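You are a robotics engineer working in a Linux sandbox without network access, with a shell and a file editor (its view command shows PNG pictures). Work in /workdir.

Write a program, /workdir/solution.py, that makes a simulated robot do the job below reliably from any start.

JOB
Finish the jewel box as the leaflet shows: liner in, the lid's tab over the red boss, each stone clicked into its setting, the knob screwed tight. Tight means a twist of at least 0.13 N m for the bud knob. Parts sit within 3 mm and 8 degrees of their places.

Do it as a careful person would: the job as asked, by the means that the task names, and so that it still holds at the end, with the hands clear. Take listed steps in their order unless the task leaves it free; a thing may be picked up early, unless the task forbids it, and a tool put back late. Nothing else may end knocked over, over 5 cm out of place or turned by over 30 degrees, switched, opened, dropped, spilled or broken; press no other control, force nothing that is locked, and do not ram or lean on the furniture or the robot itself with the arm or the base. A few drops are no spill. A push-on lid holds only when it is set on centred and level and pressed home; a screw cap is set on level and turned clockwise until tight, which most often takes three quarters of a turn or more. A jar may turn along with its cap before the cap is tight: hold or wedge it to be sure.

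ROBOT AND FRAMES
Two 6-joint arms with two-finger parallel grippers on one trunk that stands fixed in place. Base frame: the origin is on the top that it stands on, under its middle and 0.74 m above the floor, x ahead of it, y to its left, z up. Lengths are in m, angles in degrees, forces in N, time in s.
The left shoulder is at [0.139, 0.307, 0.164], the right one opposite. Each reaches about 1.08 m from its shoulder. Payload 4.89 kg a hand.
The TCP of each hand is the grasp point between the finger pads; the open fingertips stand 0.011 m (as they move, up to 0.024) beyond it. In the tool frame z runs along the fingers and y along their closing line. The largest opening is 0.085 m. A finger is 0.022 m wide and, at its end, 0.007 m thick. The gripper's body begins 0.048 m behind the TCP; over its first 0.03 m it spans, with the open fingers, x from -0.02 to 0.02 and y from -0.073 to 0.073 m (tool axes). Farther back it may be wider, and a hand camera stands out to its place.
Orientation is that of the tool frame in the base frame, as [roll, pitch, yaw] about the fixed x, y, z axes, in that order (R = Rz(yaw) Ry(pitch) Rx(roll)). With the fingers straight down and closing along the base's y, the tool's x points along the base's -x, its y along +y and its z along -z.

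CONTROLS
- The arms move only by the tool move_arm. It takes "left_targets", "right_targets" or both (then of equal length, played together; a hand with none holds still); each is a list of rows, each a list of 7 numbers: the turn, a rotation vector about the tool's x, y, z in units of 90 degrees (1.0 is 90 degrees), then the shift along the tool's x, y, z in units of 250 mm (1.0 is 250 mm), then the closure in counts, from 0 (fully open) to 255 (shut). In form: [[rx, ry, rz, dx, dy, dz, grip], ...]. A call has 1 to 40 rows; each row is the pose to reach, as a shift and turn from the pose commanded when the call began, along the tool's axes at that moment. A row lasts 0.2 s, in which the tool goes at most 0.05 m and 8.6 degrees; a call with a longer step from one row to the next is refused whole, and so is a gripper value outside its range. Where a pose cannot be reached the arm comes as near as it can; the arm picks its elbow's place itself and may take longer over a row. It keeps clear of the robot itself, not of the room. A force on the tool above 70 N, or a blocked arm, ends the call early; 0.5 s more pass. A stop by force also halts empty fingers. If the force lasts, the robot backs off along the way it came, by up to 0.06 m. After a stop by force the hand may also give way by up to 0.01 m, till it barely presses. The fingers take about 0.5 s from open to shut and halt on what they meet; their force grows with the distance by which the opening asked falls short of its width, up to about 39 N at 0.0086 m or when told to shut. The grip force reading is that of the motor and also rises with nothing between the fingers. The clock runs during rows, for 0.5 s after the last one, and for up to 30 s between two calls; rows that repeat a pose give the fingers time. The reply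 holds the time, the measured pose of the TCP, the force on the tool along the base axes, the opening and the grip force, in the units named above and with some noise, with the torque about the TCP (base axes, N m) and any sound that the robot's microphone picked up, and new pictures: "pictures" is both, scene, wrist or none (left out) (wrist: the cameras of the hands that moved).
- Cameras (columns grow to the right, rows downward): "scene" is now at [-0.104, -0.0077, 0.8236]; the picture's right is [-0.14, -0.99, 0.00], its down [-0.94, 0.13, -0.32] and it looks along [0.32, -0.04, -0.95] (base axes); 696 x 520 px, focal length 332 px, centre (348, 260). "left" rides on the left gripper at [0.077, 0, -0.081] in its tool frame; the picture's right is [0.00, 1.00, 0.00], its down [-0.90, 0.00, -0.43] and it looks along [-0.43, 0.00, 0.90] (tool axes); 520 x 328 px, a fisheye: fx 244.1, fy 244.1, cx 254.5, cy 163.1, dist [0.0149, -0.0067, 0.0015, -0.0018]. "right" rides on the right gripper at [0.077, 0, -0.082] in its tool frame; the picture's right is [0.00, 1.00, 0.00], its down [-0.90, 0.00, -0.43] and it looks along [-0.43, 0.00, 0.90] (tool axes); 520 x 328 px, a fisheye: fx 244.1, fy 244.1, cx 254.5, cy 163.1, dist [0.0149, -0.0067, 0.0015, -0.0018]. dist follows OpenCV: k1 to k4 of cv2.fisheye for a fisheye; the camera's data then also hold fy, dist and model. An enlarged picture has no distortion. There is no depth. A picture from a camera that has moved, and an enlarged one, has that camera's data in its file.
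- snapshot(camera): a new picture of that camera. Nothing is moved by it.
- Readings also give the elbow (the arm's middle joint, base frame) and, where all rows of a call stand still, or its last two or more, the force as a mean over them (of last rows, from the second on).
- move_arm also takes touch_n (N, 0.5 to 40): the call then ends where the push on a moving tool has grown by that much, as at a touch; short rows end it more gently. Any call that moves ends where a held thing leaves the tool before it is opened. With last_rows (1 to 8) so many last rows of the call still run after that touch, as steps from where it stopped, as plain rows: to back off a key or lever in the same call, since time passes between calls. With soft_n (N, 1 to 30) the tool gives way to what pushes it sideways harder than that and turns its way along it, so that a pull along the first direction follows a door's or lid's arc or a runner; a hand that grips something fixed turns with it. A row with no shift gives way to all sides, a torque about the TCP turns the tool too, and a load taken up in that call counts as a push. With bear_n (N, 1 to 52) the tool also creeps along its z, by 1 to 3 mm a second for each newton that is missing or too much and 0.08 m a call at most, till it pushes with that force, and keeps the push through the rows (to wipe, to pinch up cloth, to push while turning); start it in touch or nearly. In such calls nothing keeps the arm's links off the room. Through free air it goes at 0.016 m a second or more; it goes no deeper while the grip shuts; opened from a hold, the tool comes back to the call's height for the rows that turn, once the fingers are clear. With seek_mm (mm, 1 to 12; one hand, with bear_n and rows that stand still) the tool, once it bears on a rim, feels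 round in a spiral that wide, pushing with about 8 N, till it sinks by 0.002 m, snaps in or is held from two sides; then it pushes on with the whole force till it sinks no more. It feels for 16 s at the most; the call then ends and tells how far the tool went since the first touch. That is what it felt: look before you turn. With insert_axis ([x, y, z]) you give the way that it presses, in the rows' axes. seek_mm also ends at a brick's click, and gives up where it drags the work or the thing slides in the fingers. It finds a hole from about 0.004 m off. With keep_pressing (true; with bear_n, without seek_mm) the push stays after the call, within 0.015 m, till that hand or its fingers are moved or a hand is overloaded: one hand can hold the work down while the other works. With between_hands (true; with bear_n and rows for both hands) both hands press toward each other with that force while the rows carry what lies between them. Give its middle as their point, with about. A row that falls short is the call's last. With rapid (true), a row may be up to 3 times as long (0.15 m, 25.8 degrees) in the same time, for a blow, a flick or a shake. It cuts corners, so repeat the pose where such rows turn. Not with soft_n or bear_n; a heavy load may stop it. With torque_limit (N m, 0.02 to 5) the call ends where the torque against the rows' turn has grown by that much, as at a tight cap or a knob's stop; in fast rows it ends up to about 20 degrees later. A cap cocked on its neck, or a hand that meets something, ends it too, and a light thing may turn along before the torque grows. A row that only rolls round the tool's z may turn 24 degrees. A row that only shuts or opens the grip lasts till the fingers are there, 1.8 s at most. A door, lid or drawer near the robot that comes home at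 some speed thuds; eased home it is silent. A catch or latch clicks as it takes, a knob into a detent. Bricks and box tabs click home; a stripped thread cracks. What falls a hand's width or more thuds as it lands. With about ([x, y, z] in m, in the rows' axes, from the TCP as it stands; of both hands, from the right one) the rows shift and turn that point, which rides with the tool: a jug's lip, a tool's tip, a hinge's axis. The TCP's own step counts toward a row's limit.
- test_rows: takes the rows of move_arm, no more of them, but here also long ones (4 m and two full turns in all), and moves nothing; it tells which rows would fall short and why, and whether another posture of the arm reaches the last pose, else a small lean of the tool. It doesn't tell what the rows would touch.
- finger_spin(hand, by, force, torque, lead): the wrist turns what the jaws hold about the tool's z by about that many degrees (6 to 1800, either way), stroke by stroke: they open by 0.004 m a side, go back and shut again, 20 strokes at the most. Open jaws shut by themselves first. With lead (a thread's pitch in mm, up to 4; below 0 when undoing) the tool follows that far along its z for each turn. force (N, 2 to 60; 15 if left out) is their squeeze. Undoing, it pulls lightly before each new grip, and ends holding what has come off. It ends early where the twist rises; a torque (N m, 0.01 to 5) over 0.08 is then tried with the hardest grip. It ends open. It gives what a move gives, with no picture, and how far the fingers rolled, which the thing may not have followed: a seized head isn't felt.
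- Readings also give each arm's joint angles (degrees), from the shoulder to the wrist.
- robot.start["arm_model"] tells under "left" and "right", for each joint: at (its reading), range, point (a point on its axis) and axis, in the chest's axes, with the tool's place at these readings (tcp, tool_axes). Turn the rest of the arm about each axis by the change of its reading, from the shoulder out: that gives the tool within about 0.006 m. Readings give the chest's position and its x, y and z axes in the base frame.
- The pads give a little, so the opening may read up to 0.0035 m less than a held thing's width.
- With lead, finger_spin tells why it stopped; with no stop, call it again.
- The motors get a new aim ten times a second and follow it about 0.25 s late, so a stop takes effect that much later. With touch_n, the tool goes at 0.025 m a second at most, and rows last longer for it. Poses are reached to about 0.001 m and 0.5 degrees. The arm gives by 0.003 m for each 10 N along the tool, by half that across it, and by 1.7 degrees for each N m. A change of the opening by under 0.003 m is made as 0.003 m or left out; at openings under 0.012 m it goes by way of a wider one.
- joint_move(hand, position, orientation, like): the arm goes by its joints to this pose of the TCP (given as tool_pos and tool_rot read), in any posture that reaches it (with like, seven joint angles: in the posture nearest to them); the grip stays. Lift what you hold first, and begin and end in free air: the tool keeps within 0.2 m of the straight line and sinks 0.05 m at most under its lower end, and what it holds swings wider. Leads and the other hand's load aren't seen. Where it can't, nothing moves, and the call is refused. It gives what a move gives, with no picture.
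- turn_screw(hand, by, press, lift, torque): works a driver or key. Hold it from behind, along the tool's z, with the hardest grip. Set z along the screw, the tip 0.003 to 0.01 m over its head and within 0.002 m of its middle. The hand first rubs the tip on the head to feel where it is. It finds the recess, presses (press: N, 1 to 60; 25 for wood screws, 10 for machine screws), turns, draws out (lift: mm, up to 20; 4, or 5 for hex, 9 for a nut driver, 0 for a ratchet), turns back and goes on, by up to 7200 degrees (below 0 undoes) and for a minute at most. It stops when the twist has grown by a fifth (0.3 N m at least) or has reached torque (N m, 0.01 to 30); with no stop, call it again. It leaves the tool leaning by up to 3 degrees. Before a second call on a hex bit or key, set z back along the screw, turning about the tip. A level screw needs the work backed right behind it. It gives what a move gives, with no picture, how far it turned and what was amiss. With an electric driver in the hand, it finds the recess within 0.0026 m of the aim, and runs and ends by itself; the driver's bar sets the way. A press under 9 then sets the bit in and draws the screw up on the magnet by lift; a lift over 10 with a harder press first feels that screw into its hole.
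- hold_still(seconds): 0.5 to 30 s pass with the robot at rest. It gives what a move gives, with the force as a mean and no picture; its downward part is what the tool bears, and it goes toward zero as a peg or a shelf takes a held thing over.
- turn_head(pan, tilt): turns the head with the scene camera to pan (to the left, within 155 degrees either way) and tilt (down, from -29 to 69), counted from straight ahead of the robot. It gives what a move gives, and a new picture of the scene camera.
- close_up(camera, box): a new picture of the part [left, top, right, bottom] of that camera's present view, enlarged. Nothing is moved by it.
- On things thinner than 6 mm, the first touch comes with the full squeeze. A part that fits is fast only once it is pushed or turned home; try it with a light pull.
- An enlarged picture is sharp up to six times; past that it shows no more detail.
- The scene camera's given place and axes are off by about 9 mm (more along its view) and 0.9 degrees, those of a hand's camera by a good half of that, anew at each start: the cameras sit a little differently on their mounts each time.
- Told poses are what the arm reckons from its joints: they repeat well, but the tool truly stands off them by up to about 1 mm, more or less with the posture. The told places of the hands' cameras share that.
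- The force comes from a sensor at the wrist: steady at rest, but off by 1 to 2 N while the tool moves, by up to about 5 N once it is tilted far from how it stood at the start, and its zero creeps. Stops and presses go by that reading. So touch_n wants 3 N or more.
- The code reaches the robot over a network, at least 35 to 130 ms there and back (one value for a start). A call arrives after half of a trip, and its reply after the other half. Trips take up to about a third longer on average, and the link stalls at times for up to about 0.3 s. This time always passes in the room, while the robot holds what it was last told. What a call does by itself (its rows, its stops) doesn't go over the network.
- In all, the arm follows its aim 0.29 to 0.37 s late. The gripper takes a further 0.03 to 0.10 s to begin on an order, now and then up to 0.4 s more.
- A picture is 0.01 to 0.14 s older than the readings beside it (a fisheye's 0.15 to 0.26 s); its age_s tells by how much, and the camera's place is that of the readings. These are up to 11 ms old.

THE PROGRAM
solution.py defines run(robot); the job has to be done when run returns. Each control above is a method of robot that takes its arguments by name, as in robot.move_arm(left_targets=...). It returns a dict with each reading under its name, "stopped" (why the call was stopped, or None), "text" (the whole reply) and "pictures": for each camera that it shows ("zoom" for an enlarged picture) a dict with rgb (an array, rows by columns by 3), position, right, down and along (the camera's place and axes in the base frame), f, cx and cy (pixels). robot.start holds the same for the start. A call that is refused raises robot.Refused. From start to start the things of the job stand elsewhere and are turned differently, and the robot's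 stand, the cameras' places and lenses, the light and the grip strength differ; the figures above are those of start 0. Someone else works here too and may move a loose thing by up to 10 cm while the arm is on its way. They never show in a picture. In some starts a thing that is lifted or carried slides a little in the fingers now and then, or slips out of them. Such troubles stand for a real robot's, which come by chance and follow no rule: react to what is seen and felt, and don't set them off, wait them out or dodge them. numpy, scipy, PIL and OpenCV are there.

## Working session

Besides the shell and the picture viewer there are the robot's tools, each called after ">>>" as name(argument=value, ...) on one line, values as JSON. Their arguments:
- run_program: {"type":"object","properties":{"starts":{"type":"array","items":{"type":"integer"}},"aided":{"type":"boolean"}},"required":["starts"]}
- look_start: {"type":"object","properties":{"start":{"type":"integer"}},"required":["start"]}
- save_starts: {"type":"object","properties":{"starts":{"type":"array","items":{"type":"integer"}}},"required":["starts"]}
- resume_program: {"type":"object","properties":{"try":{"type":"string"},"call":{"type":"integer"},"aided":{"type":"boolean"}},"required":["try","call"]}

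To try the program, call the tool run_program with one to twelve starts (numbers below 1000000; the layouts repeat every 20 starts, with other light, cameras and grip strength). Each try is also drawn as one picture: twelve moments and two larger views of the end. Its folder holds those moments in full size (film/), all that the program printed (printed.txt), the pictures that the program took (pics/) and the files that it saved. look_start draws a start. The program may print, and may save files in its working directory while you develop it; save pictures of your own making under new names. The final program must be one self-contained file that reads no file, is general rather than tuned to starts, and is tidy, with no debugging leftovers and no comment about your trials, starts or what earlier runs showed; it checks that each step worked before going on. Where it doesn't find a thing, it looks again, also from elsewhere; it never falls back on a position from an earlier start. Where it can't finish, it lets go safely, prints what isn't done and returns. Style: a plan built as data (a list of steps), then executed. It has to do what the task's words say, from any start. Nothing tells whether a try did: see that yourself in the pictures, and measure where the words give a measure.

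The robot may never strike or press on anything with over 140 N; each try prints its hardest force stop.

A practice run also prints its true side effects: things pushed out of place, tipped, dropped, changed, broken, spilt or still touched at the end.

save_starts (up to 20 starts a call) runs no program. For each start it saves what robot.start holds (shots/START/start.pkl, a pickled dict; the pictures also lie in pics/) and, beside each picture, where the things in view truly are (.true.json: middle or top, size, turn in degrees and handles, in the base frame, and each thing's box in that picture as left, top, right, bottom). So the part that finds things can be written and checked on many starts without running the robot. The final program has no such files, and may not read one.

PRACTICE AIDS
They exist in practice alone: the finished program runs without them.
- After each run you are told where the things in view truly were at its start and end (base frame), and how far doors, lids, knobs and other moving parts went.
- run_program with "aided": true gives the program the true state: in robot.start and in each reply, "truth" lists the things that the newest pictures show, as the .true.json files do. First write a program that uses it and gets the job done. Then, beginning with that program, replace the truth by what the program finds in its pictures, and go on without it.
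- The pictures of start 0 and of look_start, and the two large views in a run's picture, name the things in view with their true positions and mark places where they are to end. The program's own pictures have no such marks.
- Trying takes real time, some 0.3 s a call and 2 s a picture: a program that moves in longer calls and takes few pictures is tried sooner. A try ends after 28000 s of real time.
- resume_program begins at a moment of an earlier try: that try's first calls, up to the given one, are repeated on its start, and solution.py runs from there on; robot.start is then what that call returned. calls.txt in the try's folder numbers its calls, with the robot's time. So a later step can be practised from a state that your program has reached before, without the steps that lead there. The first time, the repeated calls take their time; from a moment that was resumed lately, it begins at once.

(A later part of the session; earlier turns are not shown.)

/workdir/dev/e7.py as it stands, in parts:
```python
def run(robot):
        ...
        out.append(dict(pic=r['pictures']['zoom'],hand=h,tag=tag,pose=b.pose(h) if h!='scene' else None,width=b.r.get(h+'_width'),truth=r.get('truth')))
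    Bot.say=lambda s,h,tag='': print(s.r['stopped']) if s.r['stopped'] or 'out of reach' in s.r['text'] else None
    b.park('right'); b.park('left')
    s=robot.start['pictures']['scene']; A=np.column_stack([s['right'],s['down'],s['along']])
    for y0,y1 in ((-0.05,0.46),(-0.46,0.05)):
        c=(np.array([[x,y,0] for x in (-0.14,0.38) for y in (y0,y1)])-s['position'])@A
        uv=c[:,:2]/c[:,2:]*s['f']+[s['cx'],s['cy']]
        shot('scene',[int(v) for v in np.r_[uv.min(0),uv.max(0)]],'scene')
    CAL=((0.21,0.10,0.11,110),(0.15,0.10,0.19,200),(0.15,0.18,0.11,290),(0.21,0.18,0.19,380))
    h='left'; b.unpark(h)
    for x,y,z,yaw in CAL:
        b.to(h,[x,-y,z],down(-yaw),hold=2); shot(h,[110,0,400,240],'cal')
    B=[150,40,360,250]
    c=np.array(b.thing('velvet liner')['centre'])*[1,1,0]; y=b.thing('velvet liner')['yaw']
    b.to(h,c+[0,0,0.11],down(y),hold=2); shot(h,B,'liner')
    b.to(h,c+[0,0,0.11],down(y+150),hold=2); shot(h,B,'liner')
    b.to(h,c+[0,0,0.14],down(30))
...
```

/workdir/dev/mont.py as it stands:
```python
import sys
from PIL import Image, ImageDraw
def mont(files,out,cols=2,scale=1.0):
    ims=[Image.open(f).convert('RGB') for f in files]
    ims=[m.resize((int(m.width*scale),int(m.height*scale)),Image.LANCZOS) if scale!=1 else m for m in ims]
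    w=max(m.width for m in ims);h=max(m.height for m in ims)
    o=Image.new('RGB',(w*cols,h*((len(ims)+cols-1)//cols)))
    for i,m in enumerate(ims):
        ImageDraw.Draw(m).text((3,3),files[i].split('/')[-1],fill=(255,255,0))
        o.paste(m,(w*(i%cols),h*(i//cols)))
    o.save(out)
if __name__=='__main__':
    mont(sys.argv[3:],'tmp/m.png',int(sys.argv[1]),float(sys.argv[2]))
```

>>> run_program(starts=[2,3,4,5,6,7,8,9,10,11], aided=true)

```text
start 2: the program crashed; ended at 57 s after 30 calls; force stops 0; side effects: none; picture: runs/017_start2/film.png
truly, at the start (base frame, m): velvet liner middle [0.194, -0.228, 0.013], turned 89.0 degrees; jewel box lid middle [0.0, -0.184, 0.02], turned 101.0 degrees; lotus collar middle [0.016, 0.179, 0.004], turned 93.0 degrees; square turquoise stone middle [0.235, 0.052, 0.007], turned 101.0 degrees; square turquoise stone middle [0.124, 0.14, 0.007], turned 132.0 degrees; square turquoise stone middle [0.15, 0.205, 0.007], turned 106.0 degrees; square turquoise stone middle [0.097, 0.223, 0.007], turned 156.0 degrees; round coral stone middle [0.2, 0.239, 0.008], turned 41.0 degrees; round lapis stone middle [0.226, 0.168, 0.008], turned 81.0 degrees; round lapis stone middle [0.258, 0.261, 0.008], turned 70.0 degrees; bud knob middle [0.008, 0.257, 0.014], turned 53.0 degrees
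truly, at the end (base frame, m): velvet liner middle [0.194, -0.228, 0.013], turned 89.0 degrees; jewel box lid middle [0.0, -0.184, 0.02], turned 101.0 degrees; lotus collar middle [0.016, 0.179, 0.004], turned 93.0 degrees; square turquoise stone middle [0.235, 0.052, 0.007], turned 101.0 degrees; square turquoise stone middle [0.124, 0.14, 0.007], turned 132.0 degrees; square turquoise stone middle [0.15, 0.205, 0.007], turned 106.0 degrees; square turquoise stone middle [0.097, 0.223, 0.007], turned 156.0 degrees; round coral stone middle [0.2, 0.239, 0.008], turned 41.0 degrees; round coral stone middle [0.1, 0.317, 0.008], turned 128.0 degrees; round lapis stone middle [0.226, 0.168, 0.008], turned 81.0 degrees; round lapis stone middle [0.258, 0.261, 0.008], turned 70.0 degrees; bud knob middle [0.008, 0.257, 0.014], turned 53.0 degrees; jewel box middle [0.131, 0.0, 0.02], turned 90.0 degrees
Traceback (most recent call last):
  File "solution.py", line 195, in run
    bx=np.array(b.thing('jewel box')['centre'])*[1,1,0]
                ~~~~~~~^^^^^^^^^^^^^
  File "solution.py", line 150, in thing
    def thing(s,name,i=0): return [t for t in s.truth if name==t['name']][i]
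                                  ~~~~~~~~~~~~~~~~~~~~~~~~~~~~~~~~~~~~~~~^^^
IndexError: list index out of range

start 3: the program crashed; ended at 53 s after 29 calls; force stops 0; side effects: none; picture: runs/017_start3/film.png
truly, at the start (base frame, m): velvet liner middle [0.211, -0.216, 0.013], turned 62.0 degrees; jewel box lid middle [0.022, -0.242, 0.02], turned 104.0 degrees; lotus collar middle [0.073, 0.056, 0.004], turned 69.0 degrees; square turquoise stone middle [0.232, 0.129, 0.007], turned 96.0 degrees; square turquoise stone middle [0.238, 0.052, 0.007], turned 72.0 degrees; square turquoise stone middle [0.028, 0.199, 0.007], turned 87.0 degrees; square turquoise stone middle [0.142, 0.281, 0.007], turned 98.0 degrees; round coral stone middle [0.286, 0.127, 0.008], turned 48.0 degrees; round coral stone middle [0.17, 0.173, 0.008], turned 114.0 degrees; round lapis stone middle [0.221, 0.225, 0.008], turned 107.0 degrees; round lapis stone middle [0.105, 0.26, 0.008], turned 117.0 degrees; bud knob middle [0.001, 0.258, 0.014], turned 88.0 degrees
truly, at the end (base frame, m): velvet liner middle [0.211, -0.216, 0.013], turned 62.0 degrees; jewel box lid middle [0.022, -0.242, 0.02], turned 104.0 degrees; lotus collar middle [0.073, 0.056, 0.004], turned 69.0 degrees; square turquoise stone middle [0.232, 0.129, 0.007], turned 96.0 degrees; square turquoise stone middle [0.238, 0.052, 0.007], turned 72.0 degrees; square turquoise stone middle [0.028, 0.199, 0.007], turned 87.0 degrees; square turquoise stone middle [0.142, 0.281, 0.007], turned 98.0 degrees; round coral stone middle [0.286, 0.127, 0.008], turned 48.0 degrees; round coral stone middle [0.17, 0.173, 0.008], turned 114.0 degrees; round lapis stone middle [0.221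, 0.225, 0.008], turned 107.0 degrees; round lapis stone middle [0.105, 0.26, 0.008], turned 117.0 degrees; bud knob middle [0.001, 0.258, 0.014], turned 88.0 degrees; jewel box middle [0.131, -0.05, 0.02], turned 90.0 degrees; leaflet middle [-0.235, -0.044, 0.133], turned 93.0 degrees
Traceback (most recent call last):
  File "solution.py", line 195, in run
    bx=np.array(b.thing('jewel box')['centre'])*[1,1,0]
                ~~~~~~~^^^^^^^^^^^^^
  File "solution.py", line 150, in thing
    def thing(s,name,i=0): return [t for t in s.truth if name==t['name']][i]
                                  ~~~~~~~~~~~~~~~~~~~~~~~~~~~~~~~~~~~~~~~^^^
IndexError: list index out of range

start 4: the program crashed; ended at 55 s after 30 calls; force stops 0; side effects: none; picture: runs/017_start4/film.png
truly, at the start (base frame, m): velvet liner middle [0.222, -0.217, 0.013], turned 109.0 degrees; jewel box lid middle [0.014, -0.27, 0.02], turned 111.0 degrees; lotus collar middle [0.138, 0.057, 0.004], turned 85.0 degrees; square turquoise stone middle [0.215, 0.062, 0.007], turned 97.0 degrees; square turquoise stone middle [0.26, 0.083, 0.007], turned 102.0 degrees; square turquoise stone middle [0.085, 0.18, 0.007], turned 102.0 degrees; round coral stone middle [0.209, 0.121, 0.008], turned 70.0 degrees; round coral stone middle [0.111, 0.139, 0.008], turned 162.0 degrees; round lapis stone middle [0.28, 0.172, 0.008], turned 78.0 degrees; round lapis stone middle [0.145, 0.239, 0.008], turned 82.0 degrees; bud knob middle [-0.023, 0.128, 0.014], turned 124.0 degrees
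truly, at the end (base frame, m): velvet liner middle [0.222, -0.217, 0.013], turned 109.0 degrees; jewel box lid middle [0.014, -0.27, 0.02], turned 111.0 degrees; lotus collar middle [0.138, 0.057, 0.004], turned 85.0 degrees; square turquoise stone middle [0.215, 0.062, 0.007], turned 97.0 degrees; square turquoise stone middle [0.26, 0.083, 0.007], turned 102.0 degrees; square turquoise stone middle [0.085, 0.18, 0.007], turned 102.0 degrees; square turquoise stone middle [0.168, 0.301, 0.007], turned 127.0 degrees; round coral stone middle [0.209, 0.121, 0.008], turned 70.0 degrees; round coral stone middle [0.111, 0.139, 0.008], turned 162.0 degrees; round lapis stone middle [0.28, 0.172, 0.008], turned 78.0 degrees; round lapis stone middle [0.145, 0.239, 0.008], turned 82.0 degrees; bud knob middle [-0.023, 0.128, 0.014], turned 124.0 degrees; jewel box middle [0.131, -0.05, 0.02], turned 90.0 degrees; leaflet middle [-0.205, -0.046, 0.133], turned 90.0 degrees
Traceback (most recent call last):
  File "solution.py", line 195, in run
    bx=np.array(b.thing('jewel box')['centre'])*[1,1,0]
                ~~~~~~~^^^^^^^^^^^^^
  File "solution.py", line 150, in thing
    def thing(s,name,i=0): return [t for t in s.truth if name==t['name']][i]
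                                  ~~~~~~~~~~~~~~~~~~~~~~~~~~~~~~~~~~~~~~~^^^
IndexError: list index out of range

start 5: the program ran to its end; ended at 141 s after 77 calls; force stops 0; side effects: none; picture: runs/017_start5/film.png
truly, at the start (base frame, m): velvet liner middle [0.233, -0.239, 0.013], turned 93.0 degrees; jewel box lid middle [0.051, -0.163, 0.02], turned 100.0 degrees; lotus collar middle [0.094, 0.16, 0.004], turned 106.0 degrees; square turquoise stone middle [0.284, 0.154, 0.007], turned 95.0 degrees; square turquoise stone middle [0.218, 0.13, 0.007], turned 121.0 degrees; square turquoise stone middle [0.25, 0.19, 0.007], turned 92.0 degrees; square turquoise stone middle [0.072, 0.239, 0.007], turned 118.0 degrees; round coral stone middle [0.14, 0.214, 0.008], turned 94.0 degrees; round coral stone middle [0.259, 0.302, 0.008], turned 128.0 degrees; round lapis stone middle [0.218, 0.292, 0.008], turned 70.0 degrees; round lapis stone middle [0.171, 0.283, 0.008], turned 119.0 degrees; bud knob middle [0.038, 0.294, 0.014], turned 83.0 degrees; jewel box middle [0.131, 0.0, 0.02], turned 90.0 degrees
truly, at the end (base frame, m): velvet liner middle [0.233, -0.239, 0.013], turned 93.0 degrees; jewel box lid middle [0.051, -0.163, 0.02], turned 100.0 degrees; lotus collar middle [0.094, 0.16, 0.004], turned 106.0 degrees; square turquoise stone middle [0.284, 0.154, 0.007], turned 95.0 degrees; square turquoise stone middle [0.218, 0.13, 0.007], turned 121.0 degrees; square turquoise stone middle [0.25, 0.19, 0.007], turned 92.0 degrees; square turquoise stone middle [0.072, 0.239, 0.007], turned 118.0 degrees; round coral stone middle [0.14, 0.214, 0.008], turned 94.0 degrees; round coral stone middle [0.259, 0.302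, 0.008], turned 128.0 degrees; round lapis stone middle [0.218, 0.292, 0.008], turned 70.0 degrees; round lapis stone middle [0.171, 0.283, 0.008], turned 119.0 degrees; bud knob middle [0.038, 0.294, 0.014], turned 83.0 degrees; jewel box middle [0.131, 0.0, 0.02], turned 90.0 degrees; leaflet middle [-0.218, -0.021, 0.133], turned 91.0 degrees

start 6: the program crashed; ended at 55 s after 30 calls; force stops 0; side effects: none; picture: runs/017_start6/film.png
truly, at the start (base frame, m): velvet liner middle [0.198, -0.247, 0.013], turned 99.0 degrees; jewel box lid middle [0.032, -0.268, 0.02], turned 88.0 degrees; lotus collar middle [0.078, 0.083, 0.004], turned 115.0 degrees; square turquoise stone middle [0.285, 0.06, 0.007], turned 65.0 degrees; square turquoise stone middle [0.24, 0.054, 0.007], turned 97.0 degrees; square turquoise stone middle [0.014, 0.147, 0.007], turned 136.0 degrees; square turquoise stone middle [0.257, 0.188, 0.007], turned 121.0 degrees; round coral stone middle [0.085, 0.177, 0.008], turned 70.0 degrees; round coral stone middle [0.152, 0.201, 0.008], turned 111.0 degrees; round lapis stone middle [0.105, 0.282, 0.008], turned 116.0 degrees; round lapis stone middle [0.248, 0.28, 0.008], turned 128.0 degrees; bud knob middle [0.09, 0.223, 0.014], turned 74.0 degrees
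truly, at the end (base frame, m): velvet liner middle [0.198, -0.247, 0.013], turned 99.0 degrees; jewel box lid middle [0.032, -0.268, 0.02], turned 88.0 degrees; lotus collar middle [0.078, 0.083, 0.004], turned 115.0 degrees; square turquoise stone middle [0.285, 0.06, 0.007], turned 65.0 degrees; square turquoise stone middle [0.24, 0.054, 0.007], turned 97.0 degrees; square turquoise stone middle [0.014, 0.147, 0.007], turned 136.0 degrees; square turquoise stone middle [0.257, 0.188, 0.007], turned 121.0 degrees; round coral stone middle [0.085, 0.177, 0.008], turned 70.0 degrees; round coral stone middle [0.152, 0.201, 0.008], turned 111.0 degrees; round lapis stone middle [0.105, 0.282, 0.008], turned 116.0 degrees; round lapis stone middle [0.248, 0.28, 0.008], turned 128.0 degrees; bud knob middle [0.09, 0.223, 0.014], turned 74.0 degrees; jewel box middle [0.131, -0.05, 0.02], turned 90.0 degrees; leaflet middle [-0.208, 0.03, 0.133], turned 103.0 degrees
Traceback (most recent call last):
  File "solution.py", line 195, in run
    bx=np.array(b.thing('jewel box')['centre'])*[1,1,0]
                ~~~~~~~^^^^^^^^^^^^^
  File "solution.py", line 150, in thing
    def thing(s,name,i=0): return [t for t in s.truth if name==t['name']][i]
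                                  ~~~~~~~~~~~~~~~~~~~~~~~~~~~~~~~~~~~~~~~^^^
IndexError: list index out of range

start 7: the program crashed; ended at 56 s after 30 calls; force stops 0; side effects: none; picture: runs/017_start7/film.png
truly, at the start (base frame, m): velvet liner middle [0.218, -0.243, 0.013], turned 94.0 degrees; jewel box lid middle [0.024, -0.238, 0.02], turned 105.0 degrees; lotus collar middle [0.083, 0.251, 0.004], turned 109.0 degrees; square turquoise stone middle [0.283, 0.093, 0.007], turned 54.0 degrees; square turquoise stone middle [0.244, 0.061, 0.007], turned 82.0 degrees; square turquoise stone middle [0.062, 0.104, 0.007], turned 80.0 degrees; square turquoise stone middle [0.012, 0.22, 0.007], turned 158.0 degrees; round coral stone middle [0.255, 0.232, 0.008], turned 63.0 degrees; round coral stone middle [0.218, 0.238, 0.008], turned 86.0 degrees; round lapis stone middle [0.157, 0.15, 0.008], turned 89.0 degrees; round lapis stone middle [0.177, 0.277, 0.008], turned 85.0 degrees; bud knob middle [-0.012, 0.301, 0.014], turned 66.0 degrees
truly, at the end (base frame, m): velvet liner middle [0.218, -0.243, 0.013], turned 94.0 degrees; jewel box lid middle [0.024, -0.238, 0.02], turned 105.0 degrees; lotus collar middle [0.083, 0.251, 0.004], turned 109.0 degrees; square turquoise stone middle [0.283, 0.093, 0.007], turned 54.0 degrees; square turquoise stone middle [0.244, 0.061, 0.007], turned 82.0 degrees; square turquoise stone middle [0.062, 0.104, 0.007], turned 80.0 degrees; square turquoise stone middle [0.012, 0.22, 0.007], turned 158.0 degrees; round coral stone middle [0.255, 0.232, 0.008], turned 63.0 degrees; round coral stone middle [0.218, 0.238, 0.008], turned 86.0 degrees; round lapis stone middle [0.157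, 0.15, 0.008], turned 89.0 degrees; round lapis stone middle [0.177, 0.277, 0.008], turned 85.0 degrees; bud knob middle [-0.012, 0.301, 0.014], turned 66.0 degrees; jewel box middle [0.131, 0.0, 0.02], turned 90.0 degrees; leaflet middle [-0.224, -0.012, 0.133], turned 81.0 degrees
Traceback (most recent call last):
  File "solution.py", line 195, in run
    bx=np.array(b.thing('jewel box')['centre'])*[1,1,0]
                ~~~~~~~^^^^^^^^^^^^^
  File "solution.py", line 150, in thing
    def thing(s,name,i=0): return [t for t in s.truth if name==t['name']][i]
                                  ~~~~~~~~~~~~~~~~~~~~~~~~~~~~~~~~~~~~~~~^^^
IndexError: list index out of range

start 8: the program crashed; ended at 55 s after 30 calls; force stops 0; side effects: none; picture: runs/017_start8/film.png
truly, at the start (base frame, m): velvet liner middle [0.206, -0.201, 0.013], turned 87.0 degrees; jewel box lid middle [0.034, -0.256, 0.02], turned 77.0 degrees; lotus collar middle [-0.041, 0.106, 0.004], turned 72.0 degrees; square turquoise stone middle [0.257, 0.14, 0.007], turned 33.0 degrees; square turquoise stone middle [0.183, 0.07, 0.007], turned 120.0 degrees; square turquoise stone middle [0.033, 0.095, 0.007], turned 127.0 degrees; square turquoise stone middle [0.1, 0.175, 0.007], turned 134.0 degrees; round coral stone middle [0.134, 0.076, 0.008], turned 88.0 degrees; round coral stone middle [0.028, 0.17, 0.008], turned 121.0 degrees; round lapis stone middle [0.289, 0.215, 0.008], turned 54.0 degrees; round lapis stone middle [0.226, 0.275, 0.008], turned 101.0 degrees; bud knob middle [0.023, 0.245, 0.014], turned 116.0 degrees
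truly, at the end (base frame, m): velvet liner middle [0.206, -0.201, 0.013], turned 87.0 degrees; jewel box lid middle [0.034, -0.256, 0.02], turned 77.0 degrees; lotus collar middle [-0.041, 0.106, 0.004], turned 72.0 degrees; square turquoise stone middle [0.257, 0.14, 0.007], turned 33.0 degrees; square turquoise stone middle [0.183, 0.07, 0.007], turned 120.0 degrees; square turquoise stone middle [0.033, 0.095, 0.007], turned 127.0 degrees; square turquoise stone middle [0.1, 0.175, 0.007], turned 134.0 degrees; round coral stone middle [0.134, 0.076, 0.008], turned 88.0 degrees; round coral stone middle [0.028, 0.17, 0.008], turned 121.0 degrees; round lapis stone middle [0.289, 0.215, 0.008], turned 54.0 degrees; round lapis stone middle [0.226, 0.275, 0.008], turned 101.0 degrees; bud knob middle [0.023, 0.245, 0.014], turned 116.0 degrees; jewel box middle [0.131, -0.05, 0.02], turned 90.0 degrees; leaflet middle [-0.218, -0.049, 0.133], turned 95.0 degrees
Traceback (most recent call last):
  File "solution.py", line 195, in run
    bx=np.array(b.thing('jewel box')['centre'])*[1,1,0]
                ~~~~~~~^^^^^^^^^^^^^
  File "solution.py", line 150, in thing
    def thing(s,name,i=0): return [t for t in s.truth if name==t['name']][i]
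                                  ~~~~~~~~~~~~~~~~~~~~~~~~~~~~~~~~~~~~~~~^^^
IndexError: list index out of range

start 9: the program ran to its end; ended at 141 s after 78 calls; force stops 0; side effects: none; picture: runs/017_start9/film.png
truly, at the start (base frame, m): velvet liner middle [0.224, -0.16, 0.013], turned 109.0 degrees; jewel box lid middle [0.032, -0.142, 0.02], turned 106.0 degrees; lotus collar middle [0.09, 0.179, 0.004], turned 77.0 degrees; square turquoise stone middle [0.227, 0.169, 0.007], turned 78.0 degrees; square turquoise stone middle [0.161, 0.219, 0.007], turned 79.0 degrees; square turquoise stone middle [0.077, 0.247, 0.007], turned 131.0 degrees; square turquoise stone middle [0.055, 0.29, 0.007], turned 147.0 degrees; round coral stone middle [0.275, 0.153, 0.008], turned 67.0 degrees; round coral stone middle [0.166, 0.282, 0.008], turned 90.0 degrees; round lapis stone middle [0.294, 0.215, 0.008], turned 108.0 degrees; round lapis stone middle [0.271, 0.33, 0.008], turned 101.0 degrees; bud knob middle [-0.045, 0.318, 0.014], turned 103.0 degrees; jewel box middle [0.131, 0.05, 0.02], turned 90.0 degrees
truly, at the end (base frame, m): velvet liner middle [0.224, -0.16, 0.013], turned 109.0 degrees; jewel box lid middle [0.029, -0.217, 0.02], turned 105.0 degrees; lotus collar middle [0.09, 0.179, 0.004], turned 77.0 degrees; square turquoise stone middle [0.227, 0.169, 0.007], turned 78.0 degrees; square turquoise stone middle [0.161, 0.219, 0.007], turned 79.0 degrees; square turquoise stone middle [0.077, 0.247, 0.007], turned 131.0 degrees; square turquoise stone middle [0.055, 0.29, 0.007], turned 147.0 degrees; round coral stone middle [0.275, 0.153, 0.008], turned 67.0 degrees; round coral stone middle [0.166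, 0.282, 0.008], turned 90.0 degrees; round lapis stone middle [0.294, 0.215, 0.008], turned 108.0 degrees; round lapis stone middle [0.271, 0.33, 0.008], turned 101.0 degrees; bud knob middle [-0.045, 0.318, 0.014], turned 103.0 degrees; jewel box middle [0.131, 0.05, 0.02], turned 90.0 degrees; leaflet middle [-0.218, 0.006, 0.133], turned 97.0 degrees

start 10: the program ran to its end; ended at 126 s after 71 calls; force stops 0; side effects: none; picture: runs/017_start10/film.png
truly, at the start (base frame, m): velvet liner middle [0.22, -0.277, 0.013], turned 89.0 degrees; jewel box lid middle [0.004, -0.234, 0.02], turned 60.0 degrees; lotus collar middle [0.093, 0.099, 0.004], turned 94.0 degrees; square turquoise stone middle [0.157, 0.068, 0.007], turned 110.0 degrees; square turquoise stone middle [0.214, 0.075, 0.007], turned 117.0 degrees; square turquoise stone middle [0.258, 0.064, 0.007], turned 145.0 degrees; square turquoise stone middle [0.105, 0.293, 0.007], turned 111.0 degrees; round coral stone middle [0.185, 0.167, 0.008], turned 111.0 degrees; round coral stone middle [0.041, 0.159, 0.008], turned 112.0 degrees; round lapis stone middle [0.159, 0.278, 0.008], turned 101.0 degrees; round lapis stone middle [0.294, 0.247, 0.008], turned 64.0 degrees; bud knob middle [-0.006, 0.227, 0.014], turned 91.0 degrees; jewel box middle [0.131, -0.05, 0.02], turned 90.0 degrees
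truly, at the end (base frame, m): jewel box lid middle [0.004, -0.234, 0.02], turned 60.0 degrees; lotus collar middle [0.093, 0.099, 0.004], turned 94.0 degrees; square turquoise stone middle [0.157, 0.068, 0.007], turned 110.0 degrees; square turquoise stone middle [0.214, 0.075, 0.007], turned 117.0 degrees; square turquoise stone middle [0.258, 0.064, 0.007], turned 145.0 degrees; square turquoise stone middle [0.105, 0.293, 0.007], turned 111.0 degrees; round coral stone middle [0.185, 0.167, 0.008], turned 111.0 degrees; round coral stone middle [0.041, 0.159, 0.008], turned 112.0 degrees; round lapis stone middle [0.159, 0.278, 0.008], turned 101.0 degrees; round lapis stone middle [0.294, 0.247, 0.008], turned 64.0 degrees; bud knob middle [-0.006, 0.227, 0.014], turned 91.0 degrees; jewel box middle [0.131, -0.05, 0.02], turned 90.0 degrees

start 11: the program crashed; ended at 54 s after 30 calls; force stops 0; side effects: none; picture: runs/017_start11/film.png
truly, at the start (base frame, m): velvet liner middle [0.205, -0.302, 0.013], turned 72.0 degrees; jewel box lid middle [0.034, -0.277, 0.02], turned 93.0 degrees; lotus collar middle [0.057, 0.141, 0.004], turned 64.0 degrees; square turquoise stone middle [0.288, 0.069, 0.007], turned 43.0 degrees; square turquoise stone middle [0.154, 0.085, 0.007], turned 82.0 degrees; square turquoise stone middle [0.128, 0.152, 0.007], turned 128.0 degrees; square turquoise stone middle [0.017, 0.201, 0.007], turned 146.0 degrees; round coral stone middle [0.272, 0.163, 0.008], turned 90.0 degrees; round coral stone middle [0.192, 0.169, 0.008], turned 89.0 degrees; round lapis stone middle [0.279, 0.114, 0.008], turned 50.0 degrees; round lapis stone middle [0.238, 0.299, 0.008], turned 93.0 degrees; bud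 knob middle [0.076, 0.216, 0.014], turned 96.0 degrees
truly, at the end (base frame, m): velvet liner middle [0.205, -0.302, 0.013], turned 72.0 degrees; jewel box lid middle [0.034, -0.277, 0.02], turned 93.0 degrees; lotus collar middle [0.057, 0.141, 0.004], turned 64.0 degrees; square turquoise stone middle [0.288, 0.069, 0.007], turned 43.0 degrees; square turquoise stone middle [0.154, 0.085, 0.007], turned 82.0 degrees; square turquoise stone middle [0.128, 0.152, 0.007], turned 128.0 degrees; square turquoise stone middle [0.017, 0.201, 0.007], turned 146.0 degrees; round coral stone middle [0.272, 0.163, 0.008], turned 90.0 degrees; round coral stone middle [0.192, 0.169, 0.008], turned 89.0 degrees; round lapis stone middle [0.279, 0.114, 0.008], turned 50.0 degrees; round lapis stone middle [0.238, 0.299, 0.008], turned 93.0 degrees; bud knob middle [0.076, 0.216, 0.014], turned 96.0 degrees; jewel box middle [0.131, -0.05, 0.02], turned 90.0 degrees; leaflet middle [-0.187, -0.031, 0.133], turned 96.0 degrees
None
None
None
Traceback (most recent call last):
  File "solution.py", line 195, in run
    bx=np.array(b.thing('jewel box')['centre'])*[1,1,0]
                ~~~~~~~^^^^^^^^^^^^^
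  File "solution.py", line 150, in thing
    def thing(s,name,i=0): return [t for t in s.truth if name==t['name']][i]
                                  ~~~~~~~~~~~~~~~~~~~~~~~~~~~~~~~~~~~~~~~^^^
IndexError: list index out of range
```

```bash
cd /workdir; sed -i "s/^    CAL=((0.21/    b.truth=out[0]['truth']+out[1]['truth']\n    CAL=((0.21/" dev/e7.py; cat dev/kin.py dev/lib1.py dev/e7.py > solution.py
```

```text
(no output)
```

>>> run_program(starts=[2,4,6,7,8], aided=true)

```text
start 2: the program crashed; ended at 59 s after 30 calls; force stops 0; side effects: none; picture: runs/018_start2/film.png
truly, at the start (base frame, m): velvet liner middle [0.194, -0.228, 0.013], turned 89.0 degrees; jewel box lid middle [0.0, -0.184, 0.02], turned 101.0 degrees; lotus collar middle [0.016, 0.179, 0.004], turned 93.0 degrees; square turquoise stone middle [0.235, 0.052, 0.007], turned 101.0 degrees; square turquoise stone middle [0.124, 0.14, 0.007], turned 132.0 degrees; square turquoise stone middle [0.15, 0.205, 0.007], turned 106.0 degrees; square turquoise stone middle [0.097, 0.223, 0.007], turned 156.0 degrees; round coral stone middle [0.2, 0.239, 0.008], turned 41.0 degrees; round lapis stone middle [0.226, 0.168, 0.008], turned 81.0 degrees; round lapis stone middle [0.258, 0.261, 0.008], turned 70.0 degrees; bud knob middle [0.008, 0.257, 0.014], turned 53.0 degrees
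truly, at the end (base frame, m): velvet liner middle [0.194, -0.228, 0.013], turned 89.0 degrees; jewel box lid middle [0.0, -0.184, 0.02], turned 101.0 degrees; lotus collar middle [0.016, 0.179, 0.004], turned 93.0 degrees; square turquoise stone middle [0.235, 0.052, 0.007], turned 101.0 degrees; square turquoise stone middle [0.124, 0.14, 0.007], turned 132.0 degrees; square turquoise stone middle [0.15, 0.205, 0.007], turned 106.0 degrees; square turquoise stone middle [0.097, 0.223, 0.007], turned 156.0 degrees; round coral stone middle [0.2, 0.239, 0.008], turned 41.0 degrees; round coral stone middle [0.1, 0.317, 0.008], turned 128.0 degrees; round lapis stone middle [0.226, 0.168, 0.008], turned 81.0 degrees; round lapis stone middle [0.258, 0.261, 0.008], turned 70.0 degrees; bud knob middle [0.008, 0.257, 0.014], turned 53.0 degrees; jewel box middle [0.131, 0.0, 0.02], turned 90.0 degrees
Traceback (most recent call last):
  File "solution.py", line 196, in run
    bx=np.array(b.thing('jewel box')['centre'])*[1,1,0]
                ~~~~~~~^^^^^^^^^^^^^
  File "solution.py", line 150, in thing
    def thing(s,name,i=0): return [t for t in s.truth if name==t['name']][i]
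                                  ~~~~~~~~~~~~~~~~~~~~~~~~~~~~~~~~~~~~~~~^^^
IndexError: list index out of range

start 4: the program crashed; ended at 56 s after 30 calls; force stops 0; side effects: none; picture: runs/018_start4/film.png
truly, at the start (base frame, m): velvet liner middle [0.222, -0.217, 0.013], turned 109.0 degrees; jewel box lid middle [0.014, -0.27, 0.02], turned 111.0 degrees; lotus collar middle [0.138, 0.057, 0.004], turned 85.0 degrees; square turquoise stone middle [0.215, 0.062, 0.007], turned 97.0 degrees; square turquoise stone middle [0.26, 0.083, 0.007], turned 102.0 degrees; square turquoise stone middle [0.085, 0.18, 0.007], turned 102.0 degrees; round coral stone middle [0.209, 0.121, 0.008], turned 70.0 degrees; round coral stone middle [0.111, 0.139, 0.008], turned 162.0 degrees; round lapis stone middle [0.28, 0.172, 0.008], turned 78.0 degrees; round lapis stone middle [0.145, 0.239, 0.008], turned 82.0 degrees; bud knob middle [-0.023, 0.128, 0.014], turned 124.0 degrees
truly, at the end (base frame, m): velvet liner middle [0.222, -0.217, 0.013], turned 109.0 degrees; jewel box lid middle [0.014, -0.27, 0.02], turned 111.0 degrees; lotus collar middle [0.138, 0.057, 0.004], turned 85.0 degrees; square turquoise stone middle [0.215, 0.062, 0.007], turned 97.0 degrees; square turquoise stone middle [0.26, 0.083, 0.007], turned 102.0 degrees; square turquoise stone middle [0.085, 0.18, 0.007], turned 102.0 degrees; square turquoise stone middle [0.168, 0.301, 0.007], turned 127.0 degrees; round coral stone middle [0.209, 0.121, 0.008], turned 70.0 degrees; round coral stone middle [0.111, 0.139, 0.008], turned 162.0 degrees; round lapis stone middle [0.28, 0.172, 0.008], turned 78.0 degrees; round lapis stone middle [0.145,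 0.239, 0.008], turned 82.0 degrees; bud knob middle [-0.023, 0.128, 0.014], turned 124.0 degrees; jewel box middle [0.131, -0.05, 0.02], turned 90.0 degrees; leaflet middle [-0.205, -0.046, 0.133], turned 90.0 degrees
Traceback (most recent call last):
  File "solution.py", line 196, in run
    bx=np.array(b.thing('jewel box')['centre'])*[1,1,0]
                ~~~~~~~^^^^^^^^^^^^^
  File "solution.py", line 150, in thing
    def thing(s,name,i=0): return [t for t in s.truth if name==t['name']][i]
                                  ~~~~~~~~~~~~~~~~~~~~~~~~~~~~~~~~~~~~~~~^^^
IndexError: list index out of range

start 6: the program crashed; ended at 57 s after 30 calls; force stops 0; side effects: none; picture: runs/018_start6/film.png
truly, at the start (base frame, m): velvet liner middle [0.198, -0.247, 0.013], turned 99.0 degrees; jewel box lid middle [0.032, -0.268, 0.02], turned 88.0 degrees; lotus collar middle [0.078, 0.083, 0.004], turned 115.0 degrees; square turquoise stone middle [0.285, 0.06, 0.007], turned 65.0 degrees; square turquoise stone middle [0.24, 0.054, 0.007], turned 97.0 degrees; square turquoise stone middle [0.014, 0.147, 0.007], turned 136.0 degrees; square turquoise stone middle [0.257, 0.188, 0.007], turned 121.0 degrees; round coral stone middle [0.085, 0.177, 0.008], turned 70.0 degrees; round coral stone middle [0.152, 0.201, 0.008], turned 111.0 degrees; round lapis stone middle [0.105, 0.282, 0.008], turned 116.0 degrees; round lapis stone middle [0.248, 0.28, 0.008], turned 128.0 degrees; bud knob middle [0.09, 0.223, 0.014], turned 74.0 degrees
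truly, at the end (base frame, m): velvet liner middle [0.198, -0.247, 0.013], turned 99.0 degrees; jewel box lid middle [0.032, -0.268, 0.02], turned 88.0 degrees; lotus collar middle [0.078, 0.083, 0.004], turned 115.0 degrees; square turquoise stone middle [0.285, 0.06, 0.007], turned 65.0 degrees; square turquoise stone middle [0.24, 0.054, 0.007], turned 97.0 degrees; square turquoise stone middle [0.014, 0.147, 0.007], turned 136.0 degrees; square turquoise stone middle [0.257, 0.188, 0.007], turned 121.0 degrees; round coral stone middle [0.085, 0.177, 0.008], turned 70.0 degrees; round coral stone middle [0.152, 0.201, 0.008], turned 111.0 degrees; round lapis stone middle [0.105, 0.282, 0.008], turned 116.0 degrees; round lapis stone middle [0.248, 0.28, 0.008], turned 128.0 degrees; bud knob middle [0.09, 0.223, 0.014], turned 74.0 degrees; jewel box middle [0.131, -0.05, 0.02], turned 90.0 degrees; leaflet middle [-0.208, 0.03, 0.133], turned 103.0 degrees
Traceback (most recent call last):
  File "solution.py", line 196, in run
    bx=np.array(b.thing('jewel box')['centre'])*[1,1,0]
                ~~~~~~~^^^^^^^^^^^^^
  File "solution.py", line 150, in thing
    def thing(s,name,i=0): return [t for t in s.truth if name==t['name']][i]
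                                  ~~~~~~~~~~~~~~~~~~~~~~~~~~~~~~~~~~~~~~~^^^
IndexError: list index out of range

start 7: the program crashed; ended at 54 s after 29 calls; force stops 0; side effects: none; picture: runs/018_start7/film.png
truly, at the start (base frame, m): velvet liner middle [0.218, -0.243, 0.013], turned 94.0 degrees; jewel box lid middle [0.024, -0.238, 0.02], turned 105.0 degrees; lotus collar middle [0.083, 0.251, 0.004], turned 109.0 degrees; square turquoise stone middle [0.283, 0.093, 0.007], turned 54.0 degrees; square turquoise stone middle [0.244, 0.061, 0.007], turned 82.0 degrees; square turquoise stone middle [0.062, 0.104, 0.007], turned 80.0 degrees; square turquoise stone middle [0.012, 0.22, 0.007], turned 158.0 degrees; round coral stone middle [0.255, 0.232, 0.008], turned 63.0 degrees; round coral stone middle [0.218, 0.238, 0.008], turned 86.0 degrees; round lapis stone middle [0.157, 0.15, 0.008], turned 89.0 degrees; round lapis stone middle [0.177, 0.277, 0.008], turned 85.0 degrees; bud knob middle [-0.012, 0.301, 0.014], turned 66.0 degrees
truly, at the end (base frame, m): velvet liner middle [0.218, -0.243, 0.013], turned 94.0 degrees; jewel box lid middle [0.024, -0.238, 0.02], turned 105.0 degrees; lotus collar middle [0.083, 0.251, 0.004], turned 109.0 degrees; square turquoise stone middle [0.283, 0.093, 0.007], turned 54.0 degrees; square turquoise stone middle [0.244, 0.061, 0.007], turned 82.0 degrees; square turquoise stone middle [0.062, 0.104, 0.007], turned 80.0 degrees; square turquoise stone middle [0.012, 0.22, 0.007], turned 158.0 degrees; round coral stone middle [0.255, 0.232, 0.008], turned 63.0 degrees; round coral stone middle [0.218, 0.238, 0.008], turned 86.0 degrees; round lapis stone middle [0.157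, 0.15, 0.008], turned 89.0 degrees; round lapis stone middle [0.177, 0.277, 0.008], turned 85.0 degrees; bud knob middle [-0.012, 0.301, 0.014], turned 66.0 degrees; jewel box middle [0.131, 0.0, 0.02], turned 90.0 degrees; leaflet middle [-0.224, -0.012, 0.133], turned 81.0 degrees
Traceback (most recent call last):
  File "solution.py", line 196, in run
    bx=np.array(b.thing('jewel box')['centre'])*[1,1,0]
                ~~~~~~~^^^^^^^^^^^^^
  File "solution.py", line 150, in thing
    def thing(s,name,i=0): return [t for t in s.truth if name==t['name']][i]
                                  ~~~~~~~~~~~~~~~~~~~~~~~~~~~~~~~~~~~~~~~^^^
IndexError: list index out of range

start 8: the program crashed; ended at 54 s after 30 calls; force stops 0; side effects: none; picture: runs/018_start8/film.png
truly, at the start (base frame, m): velvet liner middle [0.206, -0.201, 0.013], turned 87.0 degrees; jewel box lid middle [0.034, -0.256, 0.02], turned 77.0 degrees; lotus collar middle [-0.041, 0.106, 0.004], turned 72.0 degrees; square turquoise stone middle [0.257, 0.14, 0.007], turned 33.0 degrees; square turquoise stone middle [0.183, 0.07, 0.007], turned 120.0 degrees; square turquoise stone middle [0.033, 0.095, 0.007], turned 127.0 degrees; square turquoise stone middle [0.1, 0.175, 0.007], turned 134.0 degrees; round coral stone middle [0.134, 0.076, 0.008], turned 88.0 degrees; round coral stone middle [0.028, 0.17, 0.008], turned 121.0 degrees; round lapis stone middle [0.289, 0.215, 0.008], turned 54.0 degrees; round lapis stone middle [0.226, 0.275, 0.008], turned 101.0 degrees; bud knob middle [0.023, 0.245, 0.014], turned 116.0 degrees
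truly, at the end (base frame, m): velvet liner middle [0.206, -0.201, 0.013], turned 87.0 degrees; jewel box lid middle [0.034, -0.256, 0.02], turned 77.0 degrees; lotus collar middle [-0.041, 0.106, 0.004], turned 72.0 degrees; square turquoise stone middle [0.257, 0.14, 0.007], turned 33.0 degrees; square turquoise stone middle [0.183, 0.07, 0.007], turned 120.0 degrees; square turquoise stone middle [0.033, 0.095, 0.007], turned 127.0 degrees; square turquoise stone middle [0.1, 0.175, 0.007], turned 134.0 degrees; round coral stone middle [0.134, 0.076, 0.008], turned 88.0 degrees; round coral stone middle [0.028, 0.17, 0.008], turned 121.0 degrees; round lapis stone middle [0.289, 0.215, 0.008], turned 54.0 degrees; round lapis stone middle [0.226, 0.275, 0.008], turned 101.0 degrees; bud knob middle [0.023, 0.245, 0.014], turned 116.0 degrees; jewel box middle [0.131, -0.05, 0.02], turned 90.0 degrees; leaflet middle [-0.218, -0.049, 0.133], turned 95.0 degrees
Traceback (most recent call last):
  File "solution.py", line 196, in run
    bx=np.array(b.thing('jewel box')['centre'])*[1,1,0]
                ~~~~~~~^^^^^^^^^^^^^
  File "solution.py", line 150, in thing
    def thing(s,name,i=0): return [t for t in s.truth if name==t['name']][i]
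                                  ~~~~~~~~~~~~~~~~~~~~~~~~~~~~~~~~~~~~~~~^^^
IndexError: list index out of range
```

```bash
cd /workdir; ls runs/017_start2/pics | grep png | tr '\n' ' '; F=""; for s in 2 3 4 5 6 7 8 9 10 11; do F="$F $(ls runs/017_start$s/pics/*zoom.png | head -1)"; done; for s in 9 10; do F="$F $(ls runs/017_start$s/pics/*zoom.png | head -2 | tail -1)"; done; python3 dev/mont.py 4 0.7 $F
```

```text
000_left.png 000_right.png 000_scene.png 009_zoom.png 010_zoom.png 015_zoom.png 018_zoom.png 020_zoom.png 023_zoom.png 025_zoom.png 029_zoom.png 036_zoom.png 
```

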